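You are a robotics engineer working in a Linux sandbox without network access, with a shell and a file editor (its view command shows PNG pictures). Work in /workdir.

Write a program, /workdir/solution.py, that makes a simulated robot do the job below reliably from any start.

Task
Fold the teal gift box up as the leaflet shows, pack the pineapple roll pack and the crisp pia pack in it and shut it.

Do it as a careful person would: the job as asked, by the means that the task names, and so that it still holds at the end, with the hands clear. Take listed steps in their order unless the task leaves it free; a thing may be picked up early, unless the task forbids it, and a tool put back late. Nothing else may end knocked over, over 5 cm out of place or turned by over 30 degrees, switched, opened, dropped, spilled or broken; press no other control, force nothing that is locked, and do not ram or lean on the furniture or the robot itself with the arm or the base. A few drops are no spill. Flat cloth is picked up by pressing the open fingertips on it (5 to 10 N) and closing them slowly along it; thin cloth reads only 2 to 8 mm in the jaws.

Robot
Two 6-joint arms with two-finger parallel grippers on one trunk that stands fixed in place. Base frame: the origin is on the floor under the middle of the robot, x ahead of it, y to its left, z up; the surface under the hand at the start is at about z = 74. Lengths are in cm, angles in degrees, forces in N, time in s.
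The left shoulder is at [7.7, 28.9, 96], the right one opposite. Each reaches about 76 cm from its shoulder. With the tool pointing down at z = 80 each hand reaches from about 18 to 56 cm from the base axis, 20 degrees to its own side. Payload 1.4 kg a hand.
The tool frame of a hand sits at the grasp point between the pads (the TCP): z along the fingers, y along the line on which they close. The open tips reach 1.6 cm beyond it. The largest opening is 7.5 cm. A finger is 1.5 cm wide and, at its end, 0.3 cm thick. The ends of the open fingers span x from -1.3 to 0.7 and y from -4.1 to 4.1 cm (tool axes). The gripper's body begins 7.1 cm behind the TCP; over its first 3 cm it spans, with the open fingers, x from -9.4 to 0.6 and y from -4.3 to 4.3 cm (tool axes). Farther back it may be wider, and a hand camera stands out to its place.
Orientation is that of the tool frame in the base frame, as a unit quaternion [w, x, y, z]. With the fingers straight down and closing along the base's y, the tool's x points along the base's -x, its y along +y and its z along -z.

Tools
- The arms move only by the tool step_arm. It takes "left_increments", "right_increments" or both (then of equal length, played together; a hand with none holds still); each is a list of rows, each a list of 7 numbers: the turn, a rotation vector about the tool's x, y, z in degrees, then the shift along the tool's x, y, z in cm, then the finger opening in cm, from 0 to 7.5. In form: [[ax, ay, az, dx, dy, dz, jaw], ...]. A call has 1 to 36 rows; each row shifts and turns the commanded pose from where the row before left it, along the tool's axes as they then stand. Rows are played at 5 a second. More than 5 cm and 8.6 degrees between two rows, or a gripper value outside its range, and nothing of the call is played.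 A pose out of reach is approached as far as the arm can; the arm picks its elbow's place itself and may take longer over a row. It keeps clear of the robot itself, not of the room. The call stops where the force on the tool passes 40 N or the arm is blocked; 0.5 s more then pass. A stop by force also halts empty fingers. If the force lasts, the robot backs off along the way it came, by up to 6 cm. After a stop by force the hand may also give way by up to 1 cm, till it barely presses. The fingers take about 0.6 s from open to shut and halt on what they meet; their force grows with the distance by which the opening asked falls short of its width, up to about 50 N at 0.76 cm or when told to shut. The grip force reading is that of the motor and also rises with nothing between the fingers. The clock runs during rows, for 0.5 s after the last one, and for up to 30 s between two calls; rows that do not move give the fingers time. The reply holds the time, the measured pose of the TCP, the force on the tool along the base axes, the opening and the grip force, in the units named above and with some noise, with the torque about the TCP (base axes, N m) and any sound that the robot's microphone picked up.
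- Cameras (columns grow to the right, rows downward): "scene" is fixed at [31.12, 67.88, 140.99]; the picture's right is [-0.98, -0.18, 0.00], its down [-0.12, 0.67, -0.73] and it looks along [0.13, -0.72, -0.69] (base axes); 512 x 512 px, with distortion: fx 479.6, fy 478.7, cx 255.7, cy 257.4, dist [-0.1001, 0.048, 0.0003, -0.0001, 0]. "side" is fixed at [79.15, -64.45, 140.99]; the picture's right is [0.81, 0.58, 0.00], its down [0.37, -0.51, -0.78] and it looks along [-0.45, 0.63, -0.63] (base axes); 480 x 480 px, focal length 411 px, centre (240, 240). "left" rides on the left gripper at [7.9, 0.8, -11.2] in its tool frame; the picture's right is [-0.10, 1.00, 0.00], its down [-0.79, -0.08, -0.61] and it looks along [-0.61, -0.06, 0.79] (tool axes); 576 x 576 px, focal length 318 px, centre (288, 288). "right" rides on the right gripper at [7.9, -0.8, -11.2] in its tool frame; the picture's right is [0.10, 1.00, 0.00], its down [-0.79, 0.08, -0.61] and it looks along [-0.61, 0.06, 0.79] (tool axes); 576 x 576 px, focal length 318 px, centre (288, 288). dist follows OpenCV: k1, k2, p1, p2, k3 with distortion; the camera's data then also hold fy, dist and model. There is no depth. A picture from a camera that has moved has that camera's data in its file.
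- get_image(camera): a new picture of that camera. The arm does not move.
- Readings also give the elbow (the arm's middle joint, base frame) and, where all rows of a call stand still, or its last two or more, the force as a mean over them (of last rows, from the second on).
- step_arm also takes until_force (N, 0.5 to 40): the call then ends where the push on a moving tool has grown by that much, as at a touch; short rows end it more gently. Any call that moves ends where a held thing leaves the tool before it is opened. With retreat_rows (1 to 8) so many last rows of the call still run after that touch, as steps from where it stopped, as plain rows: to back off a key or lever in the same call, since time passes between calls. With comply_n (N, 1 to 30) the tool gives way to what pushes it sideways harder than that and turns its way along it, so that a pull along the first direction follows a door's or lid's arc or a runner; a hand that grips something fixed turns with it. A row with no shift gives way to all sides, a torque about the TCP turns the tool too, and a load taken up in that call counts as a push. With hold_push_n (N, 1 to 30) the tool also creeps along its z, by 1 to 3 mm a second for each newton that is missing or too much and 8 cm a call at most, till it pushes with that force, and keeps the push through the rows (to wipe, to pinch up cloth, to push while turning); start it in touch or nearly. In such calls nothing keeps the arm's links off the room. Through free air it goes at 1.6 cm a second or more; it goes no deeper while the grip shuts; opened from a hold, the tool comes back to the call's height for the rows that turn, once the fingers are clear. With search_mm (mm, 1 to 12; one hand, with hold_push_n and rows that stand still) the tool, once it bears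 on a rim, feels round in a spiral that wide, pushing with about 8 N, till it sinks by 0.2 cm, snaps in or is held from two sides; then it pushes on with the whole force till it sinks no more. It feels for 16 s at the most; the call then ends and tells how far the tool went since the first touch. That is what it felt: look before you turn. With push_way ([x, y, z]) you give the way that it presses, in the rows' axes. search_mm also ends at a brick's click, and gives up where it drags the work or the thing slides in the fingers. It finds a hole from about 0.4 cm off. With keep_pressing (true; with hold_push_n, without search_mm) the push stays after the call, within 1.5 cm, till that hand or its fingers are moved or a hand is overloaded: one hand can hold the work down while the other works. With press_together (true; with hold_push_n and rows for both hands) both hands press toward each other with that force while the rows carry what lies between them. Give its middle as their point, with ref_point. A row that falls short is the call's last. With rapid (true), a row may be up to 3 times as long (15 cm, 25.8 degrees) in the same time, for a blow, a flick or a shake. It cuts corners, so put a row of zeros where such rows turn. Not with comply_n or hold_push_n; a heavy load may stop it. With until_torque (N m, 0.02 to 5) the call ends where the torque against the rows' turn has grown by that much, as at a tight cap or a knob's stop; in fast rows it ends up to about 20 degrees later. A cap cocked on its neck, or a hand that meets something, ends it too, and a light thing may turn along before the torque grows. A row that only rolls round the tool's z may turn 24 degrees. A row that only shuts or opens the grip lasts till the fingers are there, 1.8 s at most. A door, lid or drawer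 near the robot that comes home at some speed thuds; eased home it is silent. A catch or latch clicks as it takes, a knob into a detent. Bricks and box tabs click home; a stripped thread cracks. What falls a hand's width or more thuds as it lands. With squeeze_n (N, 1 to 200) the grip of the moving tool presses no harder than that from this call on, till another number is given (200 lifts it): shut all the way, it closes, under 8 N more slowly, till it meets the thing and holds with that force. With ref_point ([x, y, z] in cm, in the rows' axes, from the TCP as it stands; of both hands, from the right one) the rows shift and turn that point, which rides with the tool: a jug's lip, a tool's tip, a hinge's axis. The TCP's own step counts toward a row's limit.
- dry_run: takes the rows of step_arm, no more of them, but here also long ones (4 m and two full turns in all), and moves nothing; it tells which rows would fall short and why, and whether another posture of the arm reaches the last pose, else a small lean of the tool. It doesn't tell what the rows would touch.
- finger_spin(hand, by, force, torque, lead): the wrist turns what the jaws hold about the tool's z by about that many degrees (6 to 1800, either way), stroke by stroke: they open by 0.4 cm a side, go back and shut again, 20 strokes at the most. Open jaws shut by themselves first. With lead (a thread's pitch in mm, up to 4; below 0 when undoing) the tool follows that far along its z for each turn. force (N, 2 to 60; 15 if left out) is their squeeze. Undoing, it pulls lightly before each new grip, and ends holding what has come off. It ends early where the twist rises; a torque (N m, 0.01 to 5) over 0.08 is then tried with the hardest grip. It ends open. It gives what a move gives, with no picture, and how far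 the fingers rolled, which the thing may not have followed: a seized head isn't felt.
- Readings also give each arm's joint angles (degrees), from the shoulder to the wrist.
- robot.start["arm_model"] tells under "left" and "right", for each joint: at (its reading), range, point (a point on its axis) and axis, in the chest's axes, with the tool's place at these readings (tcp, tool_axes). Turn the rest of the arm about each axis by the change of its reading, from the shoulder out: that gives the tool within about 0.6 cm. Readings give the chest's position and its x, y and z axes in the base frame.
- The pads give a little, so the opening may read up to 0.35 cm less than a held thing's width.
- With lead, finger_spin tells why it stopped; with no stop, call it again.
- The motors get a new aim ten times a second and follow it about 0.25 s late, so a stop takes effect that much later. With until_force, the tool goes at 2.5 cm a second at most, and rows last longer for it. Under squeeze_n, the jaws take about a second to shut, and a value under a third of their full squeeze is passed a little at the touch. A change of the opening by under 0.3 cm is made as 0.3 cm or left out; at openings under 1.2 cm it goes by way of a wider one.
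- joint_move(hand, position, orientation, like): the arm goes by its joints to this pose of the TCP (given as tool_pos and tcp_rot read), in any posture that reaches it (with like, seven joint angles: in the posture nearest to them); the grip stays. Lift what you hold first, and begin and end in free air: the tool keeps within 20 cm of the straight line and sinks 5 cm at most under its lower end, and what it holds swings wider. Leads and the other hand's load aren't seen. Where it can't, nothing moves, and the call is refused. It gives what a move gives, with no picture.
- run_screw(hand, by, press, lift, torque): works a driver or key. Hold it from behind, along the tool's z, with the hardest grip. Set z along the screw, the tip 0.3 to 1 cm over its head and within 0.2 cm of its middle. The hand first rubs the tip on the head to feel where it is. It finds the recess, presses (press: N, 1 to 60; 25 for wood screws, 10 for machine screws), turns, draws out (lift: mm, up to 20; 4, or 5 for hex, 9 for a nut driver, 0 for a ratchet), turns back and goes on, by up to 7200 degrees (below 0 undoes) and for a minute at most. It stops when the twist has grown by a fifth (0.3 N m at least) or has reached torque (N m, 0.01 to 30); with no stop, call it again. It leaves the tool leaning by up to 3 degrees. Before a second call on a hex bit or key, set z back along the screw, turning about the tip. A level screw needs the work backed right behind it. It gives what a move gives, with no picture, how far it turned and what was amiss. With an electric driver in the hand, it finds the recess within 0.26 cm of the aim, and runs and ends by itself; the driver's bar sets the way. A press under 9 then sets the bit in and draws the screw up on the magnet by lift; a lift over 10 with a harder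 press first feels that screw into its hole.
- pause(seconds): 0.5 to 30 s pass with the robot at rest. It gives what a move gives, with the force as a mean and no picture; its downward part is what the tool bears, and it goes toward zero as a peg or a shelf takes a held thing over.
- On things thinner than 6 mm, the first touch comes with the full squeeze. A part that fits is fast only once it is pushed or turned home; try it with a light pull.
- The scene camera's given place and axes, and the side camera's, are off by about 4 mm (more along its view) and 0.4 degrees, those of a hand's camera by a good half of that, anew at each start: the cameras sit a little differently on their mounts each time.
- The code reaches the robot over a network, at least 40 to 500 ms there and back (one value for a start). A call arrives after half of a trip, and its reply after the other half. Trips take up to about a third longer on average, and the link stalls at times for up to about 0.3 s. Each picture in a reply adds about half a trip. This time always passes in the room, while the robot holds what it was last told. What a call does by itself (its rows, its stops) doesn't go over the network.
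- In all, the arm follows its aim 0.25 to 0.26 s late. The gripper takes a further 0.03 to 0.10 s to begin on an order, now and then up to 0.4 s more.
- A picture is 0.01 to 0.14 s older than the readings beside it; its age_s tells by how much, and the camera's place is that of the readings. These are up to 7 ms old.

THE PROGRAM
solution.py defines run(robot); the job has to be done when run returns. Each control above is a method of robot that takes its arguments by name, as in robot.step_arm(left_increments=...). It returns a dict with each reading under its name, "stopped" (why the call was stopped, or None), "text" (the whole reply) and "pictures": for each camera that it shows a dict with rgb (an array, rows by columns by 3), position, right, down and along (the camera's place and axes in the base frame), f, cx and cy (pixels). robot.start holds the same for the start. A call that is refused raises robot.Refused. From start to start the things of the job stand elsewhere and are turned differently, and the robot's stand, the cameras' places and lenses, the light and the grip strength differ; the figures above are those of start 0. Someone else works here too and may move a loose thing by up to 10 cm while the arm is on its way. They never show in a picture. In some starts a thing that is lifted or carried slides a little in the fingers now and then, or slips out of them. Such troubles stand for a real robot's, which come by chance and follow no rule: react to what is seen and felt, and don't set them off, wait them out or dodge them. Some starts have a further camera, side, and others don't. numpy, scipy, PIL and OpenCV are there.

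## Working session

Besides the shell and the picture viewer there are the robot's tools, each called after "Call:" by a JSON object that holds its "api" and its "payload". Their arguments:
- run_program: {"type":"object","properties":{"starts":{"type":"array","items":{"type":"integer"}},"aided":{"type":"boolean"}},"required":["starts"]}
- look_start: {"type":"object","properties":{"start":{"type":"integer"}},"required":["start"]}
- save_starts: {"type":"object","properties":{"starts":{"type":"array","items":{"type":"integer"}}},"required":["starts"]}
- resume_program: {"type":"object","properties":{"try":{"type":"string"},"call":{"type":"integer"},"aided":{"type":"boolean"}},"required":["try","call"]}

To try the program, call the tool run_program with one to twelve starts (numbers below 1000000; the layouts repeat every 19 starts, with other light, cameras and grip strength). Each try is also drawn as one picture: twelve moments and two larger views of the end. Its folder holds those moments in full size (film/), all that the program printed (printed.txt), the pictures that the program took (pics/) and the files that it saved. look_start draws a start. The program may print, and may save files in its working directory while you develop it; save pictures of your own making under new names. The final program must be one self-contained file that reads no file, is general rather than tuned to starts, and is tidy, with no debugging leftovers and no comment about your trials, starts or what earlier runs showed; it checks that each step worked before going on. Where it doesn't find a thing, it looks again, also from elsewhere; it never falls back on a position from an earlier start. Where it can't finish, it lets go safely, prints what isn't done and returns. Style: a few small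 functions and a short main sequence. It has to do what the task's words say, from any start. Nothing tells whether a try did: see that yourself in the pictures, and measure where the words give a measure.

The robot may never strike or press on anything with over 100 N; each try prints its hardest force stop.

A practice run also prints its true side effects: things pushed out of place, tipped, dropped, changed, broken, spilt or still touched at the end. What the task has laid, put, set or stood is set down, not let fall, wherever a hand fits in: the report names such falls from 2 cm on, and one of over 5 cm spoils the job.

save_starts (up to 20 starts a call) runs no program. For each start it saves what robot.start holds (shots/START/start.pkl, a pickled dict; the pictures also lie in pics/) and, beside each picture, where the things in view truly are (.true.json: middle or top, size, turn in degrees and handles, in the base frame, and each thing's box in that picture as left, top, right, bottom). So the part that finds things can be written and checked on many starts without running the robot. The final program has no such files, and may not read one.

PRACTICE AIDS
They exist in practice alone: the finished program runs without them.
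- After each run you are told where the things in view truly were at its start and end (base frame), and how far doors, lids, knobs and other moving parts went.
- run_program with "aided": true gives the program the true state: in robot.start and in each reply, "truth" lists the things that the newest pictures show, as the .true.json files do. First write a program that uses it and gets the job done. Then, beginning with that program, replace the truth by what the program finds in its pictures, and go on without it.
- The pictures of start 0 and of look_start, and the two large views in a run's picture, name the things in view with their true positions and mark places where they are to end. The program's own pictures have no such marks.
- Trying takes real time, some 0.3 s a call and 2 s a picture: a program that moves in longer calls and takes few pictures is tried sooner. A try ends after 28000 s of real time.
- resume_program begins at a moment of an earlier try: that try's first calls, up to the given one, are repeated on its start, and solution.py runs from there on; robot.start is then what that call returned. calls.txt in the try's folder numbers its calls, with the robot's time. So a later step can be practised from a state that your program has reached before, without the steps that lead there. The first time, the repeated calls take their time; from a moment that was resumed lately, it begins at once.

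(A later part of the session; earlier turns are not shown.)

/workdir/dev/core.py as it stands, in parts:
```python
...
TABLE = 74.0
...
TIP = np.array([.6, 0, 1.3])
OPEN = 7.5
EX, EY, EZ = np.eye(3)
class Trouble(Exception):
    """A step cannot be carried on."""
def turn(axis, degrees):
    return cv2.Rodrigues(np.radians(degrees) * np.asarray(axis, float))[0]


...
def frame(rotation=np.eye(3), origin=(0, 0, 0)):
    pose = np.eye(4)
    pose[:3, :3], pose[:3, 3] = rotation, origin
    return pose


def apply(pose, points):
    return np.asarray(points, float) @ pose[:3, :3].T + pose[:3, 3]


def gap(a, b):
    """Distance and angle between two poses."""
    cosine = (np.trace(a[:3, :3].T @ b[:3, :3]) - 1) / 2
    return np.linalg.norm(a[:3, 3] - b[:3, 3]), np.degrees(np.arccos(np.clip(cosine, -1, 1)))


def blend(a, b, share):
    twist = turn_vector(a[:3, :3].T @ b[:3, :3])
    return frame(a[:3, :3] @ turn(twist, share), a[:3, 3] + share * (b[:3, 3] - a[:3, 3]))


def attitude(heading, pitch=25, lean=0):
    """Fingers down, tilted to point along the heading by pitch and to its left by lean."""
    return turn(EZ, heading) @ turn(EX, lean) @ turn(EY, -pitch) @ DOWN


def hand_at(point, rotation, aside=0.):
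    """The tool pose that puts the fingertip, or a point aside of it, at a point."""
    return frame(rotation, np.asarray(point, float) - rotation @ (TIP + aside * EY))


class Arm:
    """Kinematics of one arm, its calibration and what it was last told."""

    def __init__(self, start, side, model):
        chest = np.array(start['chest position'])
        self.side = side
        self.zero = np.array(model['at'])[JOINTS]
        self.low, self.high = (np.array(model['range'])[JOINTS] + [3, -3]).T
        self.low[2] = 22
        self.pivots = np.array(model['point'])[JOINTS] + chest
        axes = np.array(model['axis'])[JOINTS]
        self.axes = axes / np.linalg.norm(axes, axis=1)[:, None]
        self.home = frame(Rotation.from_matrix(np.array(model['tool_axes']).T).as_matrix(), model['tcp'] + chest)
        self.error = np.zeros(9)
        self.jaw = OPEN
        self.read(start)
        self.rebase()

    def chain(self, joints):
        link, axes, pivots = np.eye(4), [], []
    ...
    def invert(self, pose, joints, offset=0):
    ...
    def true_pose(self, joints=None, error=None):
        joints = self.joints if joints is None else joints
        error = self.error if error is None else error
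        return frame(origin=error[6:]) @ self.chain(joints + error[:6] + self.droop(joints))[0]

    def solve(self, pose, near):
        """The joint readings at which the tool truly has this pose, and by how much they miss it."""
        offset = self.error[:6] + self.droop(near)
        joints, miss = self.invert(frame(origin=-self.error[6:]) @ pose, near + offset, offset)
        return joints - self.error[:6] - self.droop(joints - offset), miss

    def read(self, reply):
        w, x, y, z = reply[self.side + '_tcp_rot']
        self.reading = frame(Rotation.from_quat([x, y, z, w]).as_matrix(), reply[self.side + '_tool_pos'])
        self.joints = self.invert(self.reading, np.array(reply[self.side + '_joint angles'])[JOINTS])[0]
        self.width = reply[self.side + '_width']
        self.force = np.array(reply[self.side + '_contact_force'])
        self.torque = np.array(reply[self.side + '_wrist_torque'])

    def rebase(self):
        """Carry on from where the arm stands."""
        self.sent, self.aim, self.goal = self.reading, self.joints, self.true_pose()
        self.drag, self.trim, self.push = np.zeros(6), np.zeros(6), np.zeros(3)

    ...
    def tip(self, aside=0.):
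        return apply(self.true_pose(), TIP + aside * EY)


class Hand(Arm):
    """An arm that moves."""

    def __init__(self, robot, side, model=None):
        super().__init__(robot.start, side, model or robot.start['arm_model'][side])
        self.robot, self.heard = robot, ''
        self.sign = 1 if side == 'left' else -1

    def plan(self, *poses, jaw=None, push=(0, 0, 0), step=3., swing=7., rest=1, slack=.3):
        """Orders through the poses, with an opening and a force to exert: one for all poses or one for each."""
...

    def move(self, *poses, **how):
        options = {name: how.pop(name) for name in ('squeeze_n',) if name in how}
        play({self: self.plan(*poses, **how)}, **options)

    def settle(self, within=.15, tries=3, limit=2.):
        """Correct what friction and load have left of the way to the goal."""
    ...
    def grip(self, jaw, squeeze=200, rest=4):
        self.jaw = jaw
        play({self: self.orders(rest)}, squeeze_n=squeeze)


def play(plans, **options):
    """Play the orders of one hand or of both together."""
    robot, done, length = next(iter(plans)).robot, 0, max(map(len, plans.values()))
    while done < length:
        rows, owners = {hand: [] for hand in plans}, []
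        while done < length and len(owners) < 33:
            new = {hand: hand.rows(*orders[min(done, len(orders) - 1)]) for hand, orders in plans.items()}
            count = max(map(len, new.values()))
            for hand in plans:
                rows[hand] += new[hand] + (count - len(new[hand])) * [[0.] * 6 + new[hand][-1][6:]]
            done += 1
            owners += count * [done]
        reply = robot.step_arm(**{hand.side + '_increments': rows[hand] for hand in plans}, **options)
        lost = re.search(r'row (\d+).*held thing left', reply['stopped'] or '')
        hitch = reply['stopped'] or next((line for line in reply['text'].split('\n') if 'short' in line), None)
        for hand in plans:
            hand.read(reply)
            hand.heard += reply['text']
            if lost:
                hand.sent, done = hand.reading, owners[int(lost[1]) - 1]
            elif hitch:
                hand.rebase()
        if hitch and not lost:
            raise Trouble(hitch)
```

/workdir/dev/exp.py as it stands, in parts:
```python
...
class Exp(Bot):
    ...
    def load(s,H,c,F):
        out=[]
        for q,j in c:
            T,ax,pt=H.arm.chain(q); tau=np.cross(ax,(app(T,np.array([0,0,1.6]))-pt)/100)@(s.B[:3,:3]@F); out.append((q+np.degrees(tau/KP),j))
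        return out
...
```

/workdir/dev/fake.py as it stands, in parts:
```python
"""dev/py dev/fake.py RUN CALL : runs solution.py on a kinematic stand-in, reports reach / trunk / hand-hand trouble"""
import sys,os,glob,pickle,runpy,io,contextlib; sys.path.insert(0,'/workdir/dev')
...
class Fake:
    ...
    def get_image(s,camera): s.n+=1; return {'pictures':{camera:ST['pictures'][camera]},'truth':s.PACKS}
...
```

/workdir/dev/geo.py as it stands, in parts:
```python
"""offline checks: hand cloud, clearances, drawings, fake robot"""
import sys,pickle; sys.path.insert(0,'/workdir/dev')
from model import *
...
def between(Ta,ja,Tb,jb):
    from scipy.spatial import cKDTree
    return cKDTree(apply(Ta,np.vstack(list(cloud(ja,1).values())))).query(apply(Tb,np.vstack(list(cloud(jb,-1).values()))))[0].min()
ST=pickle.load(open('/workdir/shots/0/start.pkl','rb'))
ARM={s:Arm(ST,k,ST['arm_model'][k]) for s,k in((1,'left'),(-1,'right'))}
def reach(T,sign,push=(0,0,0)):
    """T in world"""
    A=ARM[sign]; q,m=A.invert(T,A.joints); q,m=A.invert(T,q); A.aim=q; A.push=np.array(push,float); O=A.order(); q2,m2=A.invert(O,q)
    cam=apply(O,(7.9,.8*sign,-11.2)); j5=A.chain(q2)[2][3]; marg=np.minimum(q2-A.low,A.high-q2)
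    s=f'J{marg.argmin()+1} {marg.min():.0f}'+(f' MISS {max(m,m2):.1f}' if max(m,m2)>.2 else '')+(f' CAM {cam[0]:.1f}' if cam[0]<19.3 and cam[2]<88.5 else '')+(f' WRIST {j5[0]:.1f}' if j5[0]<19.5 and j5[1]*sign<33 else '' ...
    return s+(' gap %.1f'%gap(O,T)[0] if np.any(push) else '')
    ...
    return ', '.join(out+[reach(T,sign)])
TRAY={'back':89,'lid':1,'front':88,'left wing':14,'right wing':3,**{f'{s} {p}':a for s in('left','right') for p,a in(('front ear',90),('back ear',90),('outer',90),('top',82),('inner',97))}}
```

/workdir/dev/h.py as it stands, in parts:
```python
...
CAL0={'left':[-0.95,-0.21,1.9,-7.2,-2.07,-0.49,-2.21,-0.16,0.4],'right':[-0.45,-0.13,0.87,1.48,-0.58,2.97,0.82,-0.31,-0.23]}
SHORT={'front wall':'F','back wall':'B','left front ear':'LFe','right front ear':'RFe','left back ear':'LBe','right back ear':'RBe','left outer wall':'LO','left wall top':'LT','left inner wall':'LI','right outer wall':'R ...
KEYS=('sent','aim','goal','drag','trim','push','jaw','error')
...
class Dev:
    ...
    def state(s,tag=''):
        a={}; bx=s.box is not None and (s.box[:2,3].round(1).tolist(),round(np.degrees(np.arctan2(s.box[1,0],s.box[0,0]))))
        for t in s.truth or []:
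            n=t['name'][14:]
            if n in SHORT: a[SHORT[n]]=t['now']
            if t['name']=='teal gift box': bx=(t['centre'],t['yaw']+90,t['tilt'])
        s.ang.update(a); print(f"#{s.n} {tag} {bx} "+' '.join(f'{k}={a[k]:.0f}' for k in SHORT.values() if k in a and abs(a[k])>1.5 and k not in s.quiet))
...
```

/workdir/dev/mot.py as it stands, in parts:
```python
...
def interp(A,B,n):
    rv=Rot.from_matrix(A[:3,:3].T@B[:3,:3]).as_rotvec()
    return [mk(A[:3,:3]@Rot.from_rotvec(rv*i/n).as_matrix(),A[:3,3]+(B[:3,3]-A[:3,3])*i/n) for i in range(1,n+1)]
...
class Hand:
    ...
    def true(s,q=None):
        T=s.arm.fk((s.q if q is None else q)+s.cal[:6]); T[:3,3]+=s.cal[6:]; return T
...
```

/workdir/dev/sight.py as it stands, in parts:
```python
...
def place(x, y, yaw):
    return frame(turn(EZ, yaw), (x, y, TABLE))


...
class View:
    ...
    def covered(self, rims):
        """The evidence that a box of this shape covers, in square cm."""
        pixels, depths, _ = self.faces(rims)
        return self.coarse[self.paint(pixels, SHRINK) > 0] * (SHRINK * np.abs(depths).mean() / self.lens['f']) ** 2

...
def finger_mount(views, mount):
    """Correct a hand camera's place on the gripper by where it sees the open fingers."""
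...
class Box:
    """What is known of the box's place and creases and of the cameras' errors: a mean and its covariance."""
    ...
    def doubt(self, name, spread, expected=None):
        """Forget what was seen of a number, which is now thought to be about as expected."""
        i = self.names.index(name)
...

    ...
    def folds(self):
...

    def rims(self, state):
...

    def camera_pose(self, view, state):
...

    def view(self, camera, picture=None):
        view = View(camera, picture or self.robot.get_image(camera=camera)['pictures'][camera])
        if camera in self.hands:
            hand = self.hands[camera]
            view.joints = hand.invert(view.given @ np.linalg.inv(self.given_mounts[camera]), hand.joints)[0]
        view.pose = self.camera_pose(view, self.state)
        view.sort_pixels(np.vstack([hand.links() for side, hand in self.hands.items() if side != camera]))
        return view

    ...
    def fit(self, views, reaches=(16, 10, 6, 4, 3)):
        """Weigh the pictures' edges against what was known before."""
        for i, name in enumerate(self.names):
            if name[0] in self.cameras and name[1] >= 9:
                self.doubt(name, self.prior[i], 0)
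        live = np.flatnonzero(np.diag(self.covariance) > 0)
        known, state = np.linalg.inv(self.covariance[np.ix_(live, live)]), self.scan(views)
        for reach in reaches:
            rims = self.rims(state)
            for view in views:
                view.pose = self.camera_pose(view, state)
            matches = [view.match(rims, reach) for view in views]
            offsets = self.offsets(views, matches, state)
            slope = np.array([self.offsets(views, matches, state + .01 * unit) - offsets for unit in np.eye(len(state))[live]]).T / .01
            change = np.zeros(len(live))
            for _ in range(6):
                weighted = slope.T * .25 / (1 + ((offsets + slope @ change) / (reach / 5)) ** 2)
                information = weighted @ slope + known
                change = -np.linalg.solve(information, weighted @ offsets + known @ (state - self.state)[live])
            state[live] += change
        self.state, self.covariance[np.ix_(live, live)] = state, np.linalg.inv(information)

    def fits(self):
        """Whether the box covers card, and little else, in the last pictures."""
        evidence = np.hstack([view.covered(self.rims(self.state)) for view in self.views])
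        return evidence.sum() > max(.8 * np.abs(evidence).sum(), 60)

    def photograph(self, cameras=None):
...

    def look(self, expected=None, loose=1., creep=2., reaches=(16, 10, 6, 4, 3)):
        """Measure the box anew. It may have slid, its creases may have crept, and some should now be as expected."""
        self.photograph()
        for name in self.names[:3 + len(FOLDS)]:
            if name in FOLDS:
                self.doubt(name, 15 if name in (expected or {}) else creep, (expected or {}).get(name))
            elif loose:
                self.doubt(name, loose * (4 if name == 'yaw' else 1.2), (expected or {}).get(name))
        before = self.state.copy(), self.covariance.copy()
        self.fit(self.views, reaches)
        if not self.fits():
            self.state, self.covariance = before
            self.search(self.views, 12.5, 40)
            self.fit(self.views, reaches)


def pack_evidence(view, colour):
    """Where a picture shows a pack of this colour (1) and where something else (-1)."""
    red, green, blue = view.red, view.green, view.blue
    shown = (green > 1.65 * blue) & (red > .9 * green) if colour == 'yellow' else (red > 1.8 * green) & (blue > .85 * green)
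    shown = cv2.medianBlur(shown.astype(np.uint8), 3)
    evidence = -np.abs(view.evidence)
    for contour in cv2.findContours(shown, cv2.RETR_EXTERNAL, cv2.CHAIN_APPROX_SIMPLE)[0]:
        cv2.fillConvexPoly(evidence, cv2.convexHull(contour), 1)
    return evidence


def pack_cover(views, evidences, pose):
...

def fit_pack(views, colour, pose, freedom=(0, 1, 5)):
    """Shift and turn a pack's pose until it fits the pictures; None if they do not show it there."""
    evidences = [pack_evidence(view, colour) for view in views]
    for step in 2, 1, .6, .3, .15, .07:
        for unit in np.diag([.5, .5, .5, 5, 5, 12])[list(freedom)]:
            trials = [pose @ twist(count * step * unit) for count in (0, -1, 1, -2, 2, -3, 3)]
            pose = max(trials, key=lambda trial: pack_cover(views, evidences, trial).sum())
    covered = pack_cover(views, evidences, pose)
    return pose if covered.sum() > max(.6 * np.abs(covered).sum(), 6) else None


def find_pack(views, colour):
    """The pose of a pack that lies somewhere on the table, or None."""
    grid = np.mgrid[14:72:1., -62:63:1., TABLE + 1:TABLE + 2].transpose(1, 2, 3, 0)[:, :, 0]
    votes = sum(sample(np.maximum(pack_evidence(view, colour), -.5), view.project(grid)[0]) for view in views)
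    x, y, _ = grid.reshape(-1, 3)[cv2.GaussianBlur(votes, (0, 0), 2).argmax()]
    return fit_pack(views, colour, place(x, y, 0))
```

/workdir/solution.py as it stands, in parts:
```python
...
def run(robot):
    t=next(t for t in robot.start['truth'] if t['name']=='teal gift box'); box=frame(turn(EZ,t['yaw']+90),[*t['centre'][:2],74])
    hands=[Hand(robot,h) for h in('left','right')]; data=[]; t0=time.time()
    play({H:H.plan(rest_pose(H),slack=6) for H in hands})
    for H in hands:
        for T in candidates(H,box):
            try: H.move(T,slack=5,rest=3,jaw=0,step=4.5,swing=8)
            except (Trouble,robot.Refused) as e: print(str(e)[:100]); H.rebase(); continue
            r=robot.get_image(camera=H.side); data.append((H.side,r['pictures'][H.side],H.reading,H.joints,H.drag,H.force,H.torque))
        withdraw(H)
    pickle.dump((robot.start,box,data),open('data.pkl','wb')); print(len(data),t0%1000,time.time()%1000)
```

```bash
cd /workdir && cp dev/core.py dev/core_087.py && python3 - <<'E'
s=open('/workdir/dev/core.py').read()
s=s.replace('''        self.read(start)
        self.rebase()
''','''        self.read(start)
        self.sent = self.reading
        self.rebase()
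''').replace('''        self.sent, self.aim, self.goal = self.reading, self.joints, self.true_pose()
''','''        self.aim, self.goal = self.joints, self.true_pose()
''').replace('''    def __init__(self, start, side, model):
        chest = np.array(start['chest position'])
        self.side = side
''','''    def __init__(self, start, side):
        chest, model = np.array(start['chest position']), start['arm_model'][side]
        self.side, self.sign = side, 1 if side == 'left' else -1
''').replace('''    def __init__(self, robot, side, model=None):
        super().__init__(robot.start, side, model or robot.start['arm_model'][side])
        self.robot, self.heard = robot, ''
        self.sign = 1 if side == 'left' else -1
''','''    def __init__(self, robot, side):
        super().__init__(robot.start, side)
        self.robot, self.heard = robot, ''
''').replace('''        self.force = np.array(reply[self.side + '_contact_force'])
        self.torque = np.array(reply[self.side + '_wrist_torque'])
''','').replace('''    def read(self, reply):
''','''    def leeway(self, pose):
        """The degrees left to the nearest joint's stop at a pose; below zero where it is out of reach or too near the trunk."""
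        joints, miss = self.solve(pose, self.solve(pose, self.zero)[0])
        reading, _, pivots = self.chain(joints)
        camera = apply(reading, (7.9, 0, -11.2))
        room = min(camera[0] - 19.5 if camera[2] < 88.5 else 9, pivots[3, 0] - 20 if pivots[3, 1] * self.sign < 33 else 9)
        return min(*joints - self.low, *self.high - joints, 4 * room) - 4 * miss

    def read(self, reply):
''').replace('''        rows, owners = {hand: [] for hand in plans}, []
''','''        rows, owners, before = {hand: [] for hand in plans}, [], {hand: hand.sent for hand in plans}
''').replace('''        reply = robot.step_arm(**{hand.side + '_increments': rows[hand] for hand in plans}, **options)
''','''        try:
            reply = robot.step_arm(**{hand.side + '_increments': rows[hand] for hand in plans}, **options)
        except robot.Refused as refusal:
            for hand in plans:
                hand.sent = before[hand]
            raise Trouble(str(refusal))
''').replace('''            if lost:
                hand.sent, done = hand.reading, owners[int(lost[1]) - 1]
            elif hitch:
                hand.rebase()
        if hitch and not lost:
            raise Trouble(hitch)
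''','''            if hitch:
                hand.sent = hand.reading
        if lost:
            done = owners[int(lost[1]) - 1]
        elif hitch:
            raise Trouble(hitch)
''').replace('''    def move(self, *poses, **how):
        options = {name: how.pop(name) for name in ('squeeze_n',) if name in how}
        play({self: self.plan(*poses, **how)}, **options)
''','''    def move(self, *poses, squeeze=200, **how):
        play({self: self.plan(*poses, **how)}, squeeze_n=squeeze)
''')
s=s.replace('''    def move(self, *poses, squeeze=200, **how):
        play({self: self.plan(*poses, **how)}, squeeze_n=squeeze)
''','''    def move(self, *poses, squeeze=None, **how):
        play({self: self.plan(*poses, **how)}, **({'squeeze_n': squeeze} if squeeze else {}))
''')
s=s.replace('''def apply(pose, points):''','''def moved(pose, x=0., y=0., z=0.):
    return frame(origin=(x, y, z)) @ pose


def apply(pose, points):''')
open('/workdir/dev/core.py','w').write(s)
s=open('/workdir/dev/geo.py').read().replace("Arm(ST,k,ST['arm_model'][k])","Arm(ST,k)"); open('/workdir/dev/geo.py','w').write(s)
E
cat > dev/job.py <<'E'
from sight import *

PACKS = {'yellow': 'pineapple roll pack', 'red': 'crisp pia pack'}
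SURVEY = [((-70, 15, -30), (38, 22, 9)), ((-50, 50, -45), (32, 12, 9)), ((-10, 55, -15), (40, 14, 11)),
          ((10, -10, -15), (40, 14, 17)), ((-80, 0, 0), (46, 22, 17)), ((-80, 50, 45), (42, 20, 13))]


def sided(hand, point, heading, pitch, lean=0, aside=0.):
    """A pose that is given for the left hand, mirrored for the right."""
    return hand_at(np.multiply(point, (1, hand.sign, 1)), attitude(hand.sign * heading, pitch, hand.sign * lean), hand.sign * aside)


def rest_pose(hand):
    return sided(hand, (34, 24, TABLE + 20), -60, 22)


def withdraw(*hands):
    play({hand: hand.plan(moved(hand.goal, z=max(TABLE + 15 - hand.goal[2, 3], 0)), rest_pose(hand), jaw=[hand.jaw, 0], step=4, slack=8)
          for hand in hands}, squeeze_n=200)


def back_off(hand):
    """Let go where the hand stands, and leave along the fingers."""
    hand.rebase()
    hand.move(hand.goal, jaw=min(hand.width + 1.5, OPEN), rest=3, slack=20)
    hand.move(moved(hand.goal @ frame(origin=-4 * EZ), z=2), slack=20)
    withdraw(hand)


def insist(box, task, done, action, *hands, tries=4):
    """Repeat an action of these hands until the pictures show that it has worked."""
    for _ in range(tries):
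        if done():
            return
        try:
            action(box, *hands)
        except Trouble as trouble:
            print(f'Trouble while trying to {task}: {trouble}')
            for hand in hands:
                back_off(hand)
            box.look({name: angle for name, angle in box.folds.items() if angle > 8}, loose=1.5)
    if not done():
        raise Trouble(f'could not {task}')


def survey(box, *hands):
    """Find the blank, and learn from pictures of it where the hands and cameras truly are."""
    first = [box.view(camera, picture) for camera, picture in box.robot.start['pictures'].items()]
    play({hand: hand.plan(rest_pose(hand), jaw=OPEN, step=4, slack=8, rest=3) for hand in hands})
    box.photograph()
    for side in box.hands:
        box.mounts[side] = finger_mount([view for view in first + box.views if view.camera == side], box.given_mounts[side])
    box.state[:3] = 38, 0, 0
    box.search(first + box.views, 25, 180)
    box.look(loose=1.5, creep=0, reaches=(40, 25, 16, 10, 6, 4, 3))
    if not box.fits():
        raise Trouble('the blank is not to be seen')
    middle = np.clip(apply(box.pose, 5 * EX)[1], -9, 9)
    for angles, point in SURVEY:
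        play({hand: hand.plan(moved(sided(hand, point, *angles), y=middle, z=TABLE), step=4, slack=3, rest=5) for hand in hands})
        box.look(loose=0, creep=0, reaches=(25, 16, 10, 6, 4, 3), cameras=box.hands)
        box.calibrate_hands()
    box.calibrate_hands(final=True)
    withdraw(*hands)


def seek_pack(box, colour):
    """Where a pack lies on the table. If it does not show, the hands look for it on their sides."""
    for point in None, (36, 32, 18), (48, 28, 18), (28, 42, 18):
        if point:
            play({hand: hand.plan(moved(sided(hand, point, 0, 15), z=TABLE), step=4, slack=3, rest=3) for hand in box.hands.values()})
        box.photograph()
        pack = find_pack(box.views, colour)
        if pack is not None:
            return pack
    raise Trouble(f'the {PACKS[colour]} is not to be seen')


def pack_grip(pack, height, pitch=31, lean=0):
    return pack @ hand_at((-1.4, 0, height), attitude(0, pitch, lean))


def take_pack(box, hand, colour, pack, leans):
    """Grip a pack gently across its width, with the first of these pitches and leans that the arm can reach."""
    for _ in range(4):
        grips = [(end, lean) for lean in leans for end in (pack, pack @ frame(turn(EZ, 180)))]
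        pack, lean = max(grips, key=lambda grip: min(5, *(hand.leeway(pack_grip(grip[0], z, *grip[1])) for z in (.5, 9))))
        hand.move(moved(hand.goal, z=max(TABLE + 10 - hand.goal[2, 3], 0)), pack_grip(pack, 10, *lean), pack_grip(pack, 4, *lean), jaw=OPEN, squeeze=200, slack=4)
        hand.settle(.2, 2)
        box.photograph([hand.side])
        seen = fit_pack(box.views, colour, pack)
        if seen is not None and gap(seen, pack)[0] < 2 and gap(seen, pack)[1] < 15:
            hand.move(pack_grip(seen, 3.5, *lean), pack_grip(seen, .5, *lean), step=1.5, slack=.6)
            hand.settle(.3, 1)
            hand.grip(0, 4, 7)
            if 3.6 < hand.width < 5.8:
                return lean
            hand.grip(OPEN)
        hand.move(pack_grip(pack, 12, *lean), slack=4)
        pack = seek_pack(box, colour)
    raise Trouble(f'cannot grip the {PACKS[colour]}')


def park_packs(box, left, right):
    """Lay the packs to either side, out of the way of the folding."""
    packs = {colour: seek_pack(box, colour) for colour in PACKS}
    for hand, colour in zip((right, left), sorted(packs, key=lambda colour: packs[colour][1, 3])):
        spot = place(38, 40 * hand.sign, 0)

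        def parked():
            packs[colour] = seek_pack(box, colour)
            return gap(packs[colour], spot)[0] < 2.5 and abs(packs[colour][1, 0]) < .4

        def park(box, hand):
            lean = take_pack(box, hand, colour, packs[colour], [(pitch, lean) for lean in (0, 12, -12) for pitch in (31, 15, 42, 0)])
            hand.move(moved(hand.goal, z=1.4), pack_grip(spot, 1.9, *lean), slack=1)
            hand.move(pack_grip(spot, .4, *lean), step=.5, push=-EZ, slack=1)
            hand.grip(OPEN)
            withdraw(hand)

        insist(box, f'lay the {PACKS[colour]} aside', parked, park, hand)


def shift_blank(box, goal):
    """Slide the flat blank to a place, with the fingertips as pegs in the notches behind the back ears."""
    def peg(hand, pose, y, z):
        point = apply(pose, (12.3 + .4 * (y - 9), hand.sign * y, z))
        x, y, _ = point - hand.pivots[0]
        return hand_at(point, attitude(np.degrees(np.arctan2(y, x)), np.interp(np.hypot(x, y), (38, 60), (25, 46))))

    def slide(box, *hands):
        play({hand: hand.plan(peg(hand, box.pose, 11, 8), jaw=0, slack=3, rest=3) for hand in hands})
        box.look(creep=0)
        start, count = box.pose, int(max(np.divide(gap(box.pose, goal), (1, 3)))) + 2
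        play({hand: hand.plan(peg(hand, start, 11, 6), peg(hand, start, 11, 1.2), slack=1) + hand.plan(peg(hand, start, 11, .1), step=.5, push=-3 * EZ, slack=1) for hand in hands})
        play({hand: hand.plan(*[peg(hand, blend(start, goal, i / count), 8.7, .1) for i in range(count + 1)], push=-3 * EZ, step=9, slack=1) for hand in hands})
        for hand in hands:
            hand.settle(.3, 2)
        play({hand: hand.plan(peg(hand, goal, 10.5, .3), peg(hand, goal, 10.5, 8), rest=3, slack=1) for hand in hands})
        box.look(dict(x=goal[0, 3], y=goal[1, 3], yaw=0), creep=0)

    insist(box, 'slide the blank into place', lambda: np.less(gap(box.pose, goal), (1.2, 3)).all(), slide, *box.hands.values())
    withdraw(*box.hands.values())


def set_up(box, left, right):
    box.look(creep=0)
    shift_blank(box, place(np.clip(box['x'], 28, 35.5), 0, 0))


STEPS = [(survey, 'find the blank'), (park_packs, 'lay the packs aside'), (set_up, 'slide the blank into place')]
E
python3 - <<'E'
s=open('/workdir/dev/sight.py').read()
s=s.replace("def look(self, expected=None, loose=1., creep=2., reaches=(16, 10, 6, 4, 3)):","def look(self, expected=None, loose=1., creep=2., reaches=(16, 10, 6, 4, 3), cameras=None):").replace("        self.photograph()\n        for name in self.names","        self.photograph(cameras)\n        for name in self.names")
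s=s.replace("max(.8 * np.abs(evidence).sum(), 60)","max(.7 * np.abs(evidence).sum(), 60)")
s=s.replace('''            self.state, self.covariance = before
            self.search(self.views, 12.5, 40)
            self.fit(self.views, reaches)
''','''            self.state, self.covariance = before
            for view in self.views:
                view.pose = self.camera_pose(view, self.state)
            self.search(self.views, 12.5, 40)
            for name, spread in ('x', 1.2), ('y', 1.2), ('yaw', 4):
                self.doubt(name, spread)
            self.fit(self.views, reaches)

    def calibrate_hands(self, final=False):
        """Hand what is known of the arms' errors over to them."""
        for side, hand in self.hands.items():
            hand.error = np.array([self[side, i] for i in range(9)])
            hand.goal = hand.true_pose(hand.aim)
            for i in range(9 * final):
                self.doubt((side, i), 0)
''')
s=s.replace("def fit_pack(views, colour, pose, freedom=(0, 1, 5)):","def fit_pack(views, colour, pose, freedom=(0, 1, 5), least=.6):").replace("max(.6 * np.abs(covered).sum(), 6)","max(least * np.abs(covered).sum(), 6)").replace("place(x, y, 0))\n","place(x, y, 0), least=.45)\n")
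s=s.replace('''        view.pose = self.camera_pose(view, self.state)
        view.sort_pixels''','''        for i in range(9, 15):
            self.doubt((camera, i), self.prior[self.names.index((camera, i))], 0)
        view.pose = self.camera_pose(view, self.state)
        view.sort_pixels''').replace('''        for i, name in enumerate(self.names):
            if name[0] in self.cameras and name[1] >= 9:
                self.doubt(name, self.prior[i], 0)
''','')
open('/workdir/dev/sight.py','w').write(s)
E
cat > dev/hz.py <<'E'
"""dev harness: logs every call and look, saves states for resuming"""
import sys,glob,pickle,os,traceback,time; sys.path.insert(0,'/workdir/dev')
import job
from job import *
np.set_printoptions(precision=2,suppress=True,linewidth=220)
SHORT={'front':'F','back':'B','left front ear':'LFe','right front ear':'RFe','left back ear':'LBe','right back ear':'RBe','left outer':'LO','left top':'LT','left inner':'LI','right outer':'RO','right top':'RT','right inner':'RI','lid':'lid','left wing':'LW','right wing':'RW','tuck':'tk'}
def short(n):
    n=n[14:].replace('wall top','top').replace(' wall','').replace('lid wing','wing').replace(' flap',''); return SHORT.get(n)
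def caller():
    S=[f for f in traceback.extract_stack() if f.filename.endswith(('job.py','solution.py')) and f.name not in('run','insist','<lambda>','<dictcomp>','<genexpr>')]
    return '>'.join(f.name for f in S[-2:])+(f':{S[-1].lineno}' if S else '')
class Spy:
    def __init__(s,robot): s._r=robot; s.start=robot.start; s.Refused=robot.Refused; s.n=0; s.box=None; s.ang={}; s.tb=None; s.packs={}; s.out=open('log.txt','a'); s.clock=0; s.take(robot.start)
    def take(s,r):
        for t in r.get('truth') or []:
            n=t['name']
            if n=='teal gift box': s.tb=np.array([*t['centre'][:2],(t['yaw']+270)%360-180,t['tilt']]); s.fresh=True
            elif 'pack' in n: s.packs[n[:5]]=np.array([*t['centre'],t['yaw'],t['tilt']])
            elif short(n): s.ang[short(n)]=t['now']
    def log(s,*a): print(*a,file=s.out,flush=True)
    def __getattr__(s,n):
        f=getattr(s._r,n)
        def g(**k):
            s.n+=1
            try: r=f(**k)
            except s.Refused as e: s.log(f'! #{s.n} REFUSED {caller()} {str(e)[:300]}'); s.n-=1; raise
            s.take(r); s.clock=r.get('clock',s.clock)
            if n=='step_arm':
                o=[]
                for side,H in s.box.hands.items():
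                    H.read(r)
                    if side+'_increments' in k: o.append(f"{side[0].upper()} at {apply(np.linalg.inv(s.box.pose),H.tip()).round(1)} err {(H.tip()-apply(H.goal,TIP)).round(1)} w {H.width:.2f} F {np.round(r[side+'_contact_force'])} gap {gap(H.sent,H.reading)[0]:.1f}")
                s.log(f'  {s.n} {s.clock} {caller()}',*o,*[l for l in r['text'].split('\n') if l.startswith('heard')])
                if r['stopped'] or 'short' in r['text']: s.log(f'! #{s.n} {caller()}',r['stopped'],[l[:300] for l in r['text'].split('\n') if 'short' in l])
                if DEEP and any(d in caller() for d in DEEP): s.peek()
            return r
        return g
    def peek(s):
        s.ang={}; s.get_image(camera='side' if 'side' in s.box.cameras else 'scene'); s.log('      true',s.tb,' '.join(f'{k}={s.ang[k]:.0f}' for k in SHORT.values() if abs(s.ang.get(k,0))>1.5))
DEEP=()
def dump(box):
    keep=box.robot,box.views; box.views=[]
    for o in (box,*box.hands.values()): o.robot=None
    b=pickle.dumps(box); box.views=keep[1]
    for o in (box,*box.hands.values()): o.robot=keep[0]
    return b
_look=Box.look
def look(box,*a,**k):
    s=box.robot; s.ang={}; s.fresh=False; pickle.dump((dump(box),a,{n:(list(v) if n=='cameras' else v) for n,v in k.items()}),open(f'pre{s.n+1}.pkl','wb')); n=s.n+1; _look(box,*a,**k)
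    ev=np.hstack([v.covered(box.rims(box.state)) for v in box.views]); F=box.folds; o=[]
    for name,sh in SHORT.items():
        t=s.ang.get(sh)
        if abs(F[name])>3.5 or abs(t or 0)>3.5: o.append(f"{sh}={F[name]:.0f}"+('?' if box.spread(name)>5 else '')+('' if t is None else f'/{t:.0f}' if abs(t-F[name])>2.5 else '.'))
    s.log(f"#{n} {caller()} {box.state[:3].round(1)} d{(box.state[:3]-s.tb[:3]).round(1) if s.fresh else ''}"+(f' tilt {s.tb[3]}' if s.fresh and s.tb[3]>1 else '')+f" q{ev.sum()/(abs(ev).sum()+1e-9):.2f}",*o)
Box.look=look
def wrap(name):
    f=getattr(job,name)
    def g(views,colour,*a,**k):
        p=f(views,colour,*a,**k); s=SPY[0]
        s.log(f'#{s.n} {caller()} {name} {colour}',None if p is None else np.r_[p[:3,3],np.degrees(np.arctan2(p[1,0],p[0,0]))].round(1),'true',s.packs.get('pinea' if colour=='yellow' else 'crisp')); return p
    setattr(job,name,g)
wrap('find_pack'); wrap('fit_pack'); SPY=[None]
def drive(robot,steps=None,parent=None,first=None,deep=()):
    """parent: run number; resumes at the step named first"""
    global DEEP; DEEP=deep
    s=SPY[0]=Spy(robot); steps=steps or [f for f,_ in job.STEPS]; start=os.getcwd().split('_')[-1]
    if parent:
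        s.n,b=pickle.load(open(glob.glob(f'/workdir/runs/{parent}_{start}/at_{first}.pkl')[0],'rb')); box=pickle.loads(b)
        for o in (box,*box.hands.values()): o.robot=s
        steps=steps[[f.__name__ for f in steps].index(first):]
    else: box=Box(s,[Hand(s,h) for h in('left','right')])
    s.box=box
    for f in steps:
        pickle.dump((s.n,dump(box)),open(f'at_{f.__name__}.pkl','wb')); s.log(f'== {f.__name__} after call {s.n} t={s.clock}')
        try: f(box,*box.hands.values())
        except Trouble as e: print('STOP in',f.__name__,str(e)[:200]); s.log('== STOP',e); return
    pickle.dump((s.n,dump(box)),open('at_end.pkl','wb')); s.log(f'== end after call {s.n} t={s.clock}')
E
cat > dev/fk.py <<'E'
"""dev/py dev/fk.py [layouts]: runs job.STEPS on a kinematic stand-in with random arm errors"""
import sys,pickle,glob,json,traceback
from geo import between
import job,sight
from job import *
np.set_printoptions(precision=1,suppress=True,linewidth=220)
def caller(): return next((f'{f.name}:{f.lineno}' for f in traceback.extract_stack()[::-1] if f.filename.endswith('job.py') and not f.name.startswith('<')),'')
class Fake:
    Refused=RuntimeError
    def __init__(s,n,seed):
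        s.start=pickle.load(open(f'/workdir/shots/{n}/start.pkl','rb')); s.T={t['name']:t for f in glob.glob(f'/workdir/shots/{n}/pics/*.true.json') for t in json.load(open(f))['things']}
        s.H={k:Hand(s,k) for k in('left','right')}; s.cmd={k:H.sent for k,H in s.H.items()}; s.q={k:H.joints for k,H in s.H.items()}; s.w={}; s.clock=0; rng=np.random.default_rng(seed); s.held=None; s.squeeze=200
        s.packs={c:place(*s.T[m]['centre'][:2],s.T[m]['yaw']) for c,m in PACKS.items()}
        for H in s.H.values():
            e=np.r_[np.clip(rng.normal(size=6),-2,2)*[.7,.2,.4,3.2,1.6,2],0,0,0]; H.error=e; e[6:]=H.reading[:3,3]-H.true_pose()[:3,3]+rng.normal(size=3)*.3; H.rebase()
    def warn(s,k,v): s.w.setdefault(caller()+' '+k,round(float(v),1))
    def pause(s,seconds): s.clock+=seconds
    def step_arm(s,**kw):
        r={'stopped':None,'text':'heard: click, click'}; s.squeeze=kw.get('squeeze_n',s.squeeze); N=0
        for k,H in s.H.items():
            rows=kw.get(k+'_increments',[]); N=max(N,len(rows))
            for i,row in enumerate(rows):
                assert 0<=row[6]<=7.5
                s.cmd[k]=s.cmd[k]@frame(turn(row[:3],1),row[3:6]); s.q[k],m=H.invert(s.cmd[k],s.q[k]); cam=apply(s.cmd[k],(7.9,0,-11.2)); j5=H.chain(s.q[k])[2][3]
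                if m>1: s.warn(k[0]+' MISS J%d'%(np.minimum(s.q[k]-H.low,H.high-s.q[k]).argmin()+1),m)
                if cam[0]<19 and cam[2]<88: s.warn(k[0]+' CAM',cam[0])
                if j5[0]<19.5 and j5[1]*H.sign<33: s.warn(k[0]+' WRIST',j5[0])
            if rows and H.true_pose(H.aim)[2,3]<90 and apply(H.true_pose(H.aim),(8.7,0,-12.2))[2]<75.5: s.warn(k[0]+' camlow',apply(H.true_pose(H.aim),(8.7,0,-12.2))[2]-74)
            T=H.chain(H.aim)[0]; x,y,z,w=Rotation.from_matrix(T[:3,:3]).as_quat(); width=H.jaw
            if H.jaw==0:
                near=[c for c,p in s.packs.items() if s.held==(k,c) or np.linalg.norm(p[:3,3]-H.true_pose(H.aim)[:3,3])<3.5]; width=.2 if s.squeeze>9 else 6
                if near and s.squeeze<9: s.held=k,near[0]; width=5; s.packs[near[0]]=place(*apply(H.true_pose(H.aim),TIP)[:2]+(1.4,0),0)
            elif s.held and s.held[0]==k: s.held=None
            r.update({k+'_tool_pos':T[:3,3],k+'_tcp_rot':[w,x,y,z],k+'_joint angles':np.insert(H.aim,2,0),k+'_width':width})
        L,R=s.H.values()
        if gap(L.goal,R.goal)[0]<22:
            d=between(L.goal,L.jaw,R.goal,R.jaw)
            if d<2: s.warn('hands',d)
        s.clock+=.2*N+.8; return r
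def look(box,expected=None,**k):
    box.robot.clock+=2
    for n,v in (expected or {}).items(): box.doubt(n,1,v)
Box.look=look; Box.photograph=lambda *a:None; Box.fits=lambda b:True; Box.search=lambda *a:None; Box.calibrate_hands=lambda *a,**k:None
def one(n,seed):
    F=Fake(n,seed); box=Box(F,F.H.values()); t=F.T['teal gift box']; job.find_pack=lambda v,c,*a,**k:F.packs[c]; job.fit_pack=lambda v,c,p,*a,**k:p; job.finger_mount=lambda v,m:m
    def search(*a): box.state[:3]=*t['centre'][:2],t['yaw']+90
    box.search=search; box.view=lambda *a:type('V',(),{'camera':''})
    for f,_ in job.STEPS:
        try: f(box,*F.H.values())
        except Trouble as e: print('  STOP',f.__name__,e); break
    print(n,f't={F.clock:.0f}','dq4',[round(float(H.error[3])) for H in F.H.values()],F.w)
if __name__=='__main__':
    for n in map(int,sys.argv[1:]) if len(sys.argv)>1 else range(19): one(n%19,n)
E
time dev/py dev/fk.py
```

```text
  STOP survey the right hand cannot reach [ 46. -23.  92.]
0 t=27 dq4 [0, -6] {}
1 t=98 dq4 [-4, -2] {}
  STOP survey the left hand cannot reach [39. 31. 84.]
2 t=5 dq4 [-6, -1] {}
  STOP survey the left hand cannot reach [46. 12. 92.]
3 t=27 dq4 [-2, -1] {}
4 t=98 dq4 [2, 1] {}
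  STOP survey the right hand cannot reach [ 46. -12.  92.]
5 t=27 dq4 [1, -3] {}
  STOP survey the left hand cannot reach [46. 14. 92.]
6 t=27 dq4 [0, -3] {}
7 t=100 dq4 [-3, 0] {}
  STOP survey the left hand cannot reach [46. 16. 92.]
8 t=27 dq4 [-1, 3] {}
9 t=104 dq4 [2, 0] {}
  STOP survey the right hand cannot reach [ 46. -14.  92.]
10 t=27 dq4 [1, -1] {}
11 t=98 dq4 [-2, 2] {}
12 t=102 dq4 [2, -6] {}
  STOP survey the right hand cannot reach [ 46. -15.  92.]
13 t=27 dq4 [0, -1] {}
  STOP survey the left hand cannot reach [46. 25. 92.]
14 t=27 dq4 [-6, 1] {}
  STOP survey the left hand cannot reach [46. 18. 92.]
15 t=27 dq4 [-2, 1] {}
16 t=94 dq4 [3, -1] {}
  STOP survey the right hand cannot reach [ 46. -14.  92.]
17 t=27 dq4 [-4, -6] {}
  STOP survey the right hand cannot reach [ 46. -12.  92.]
18 t=27 dq4 [-4, 2] {}
real	0m14.873s
user	0m13.791s
sys	0m0.258s
```

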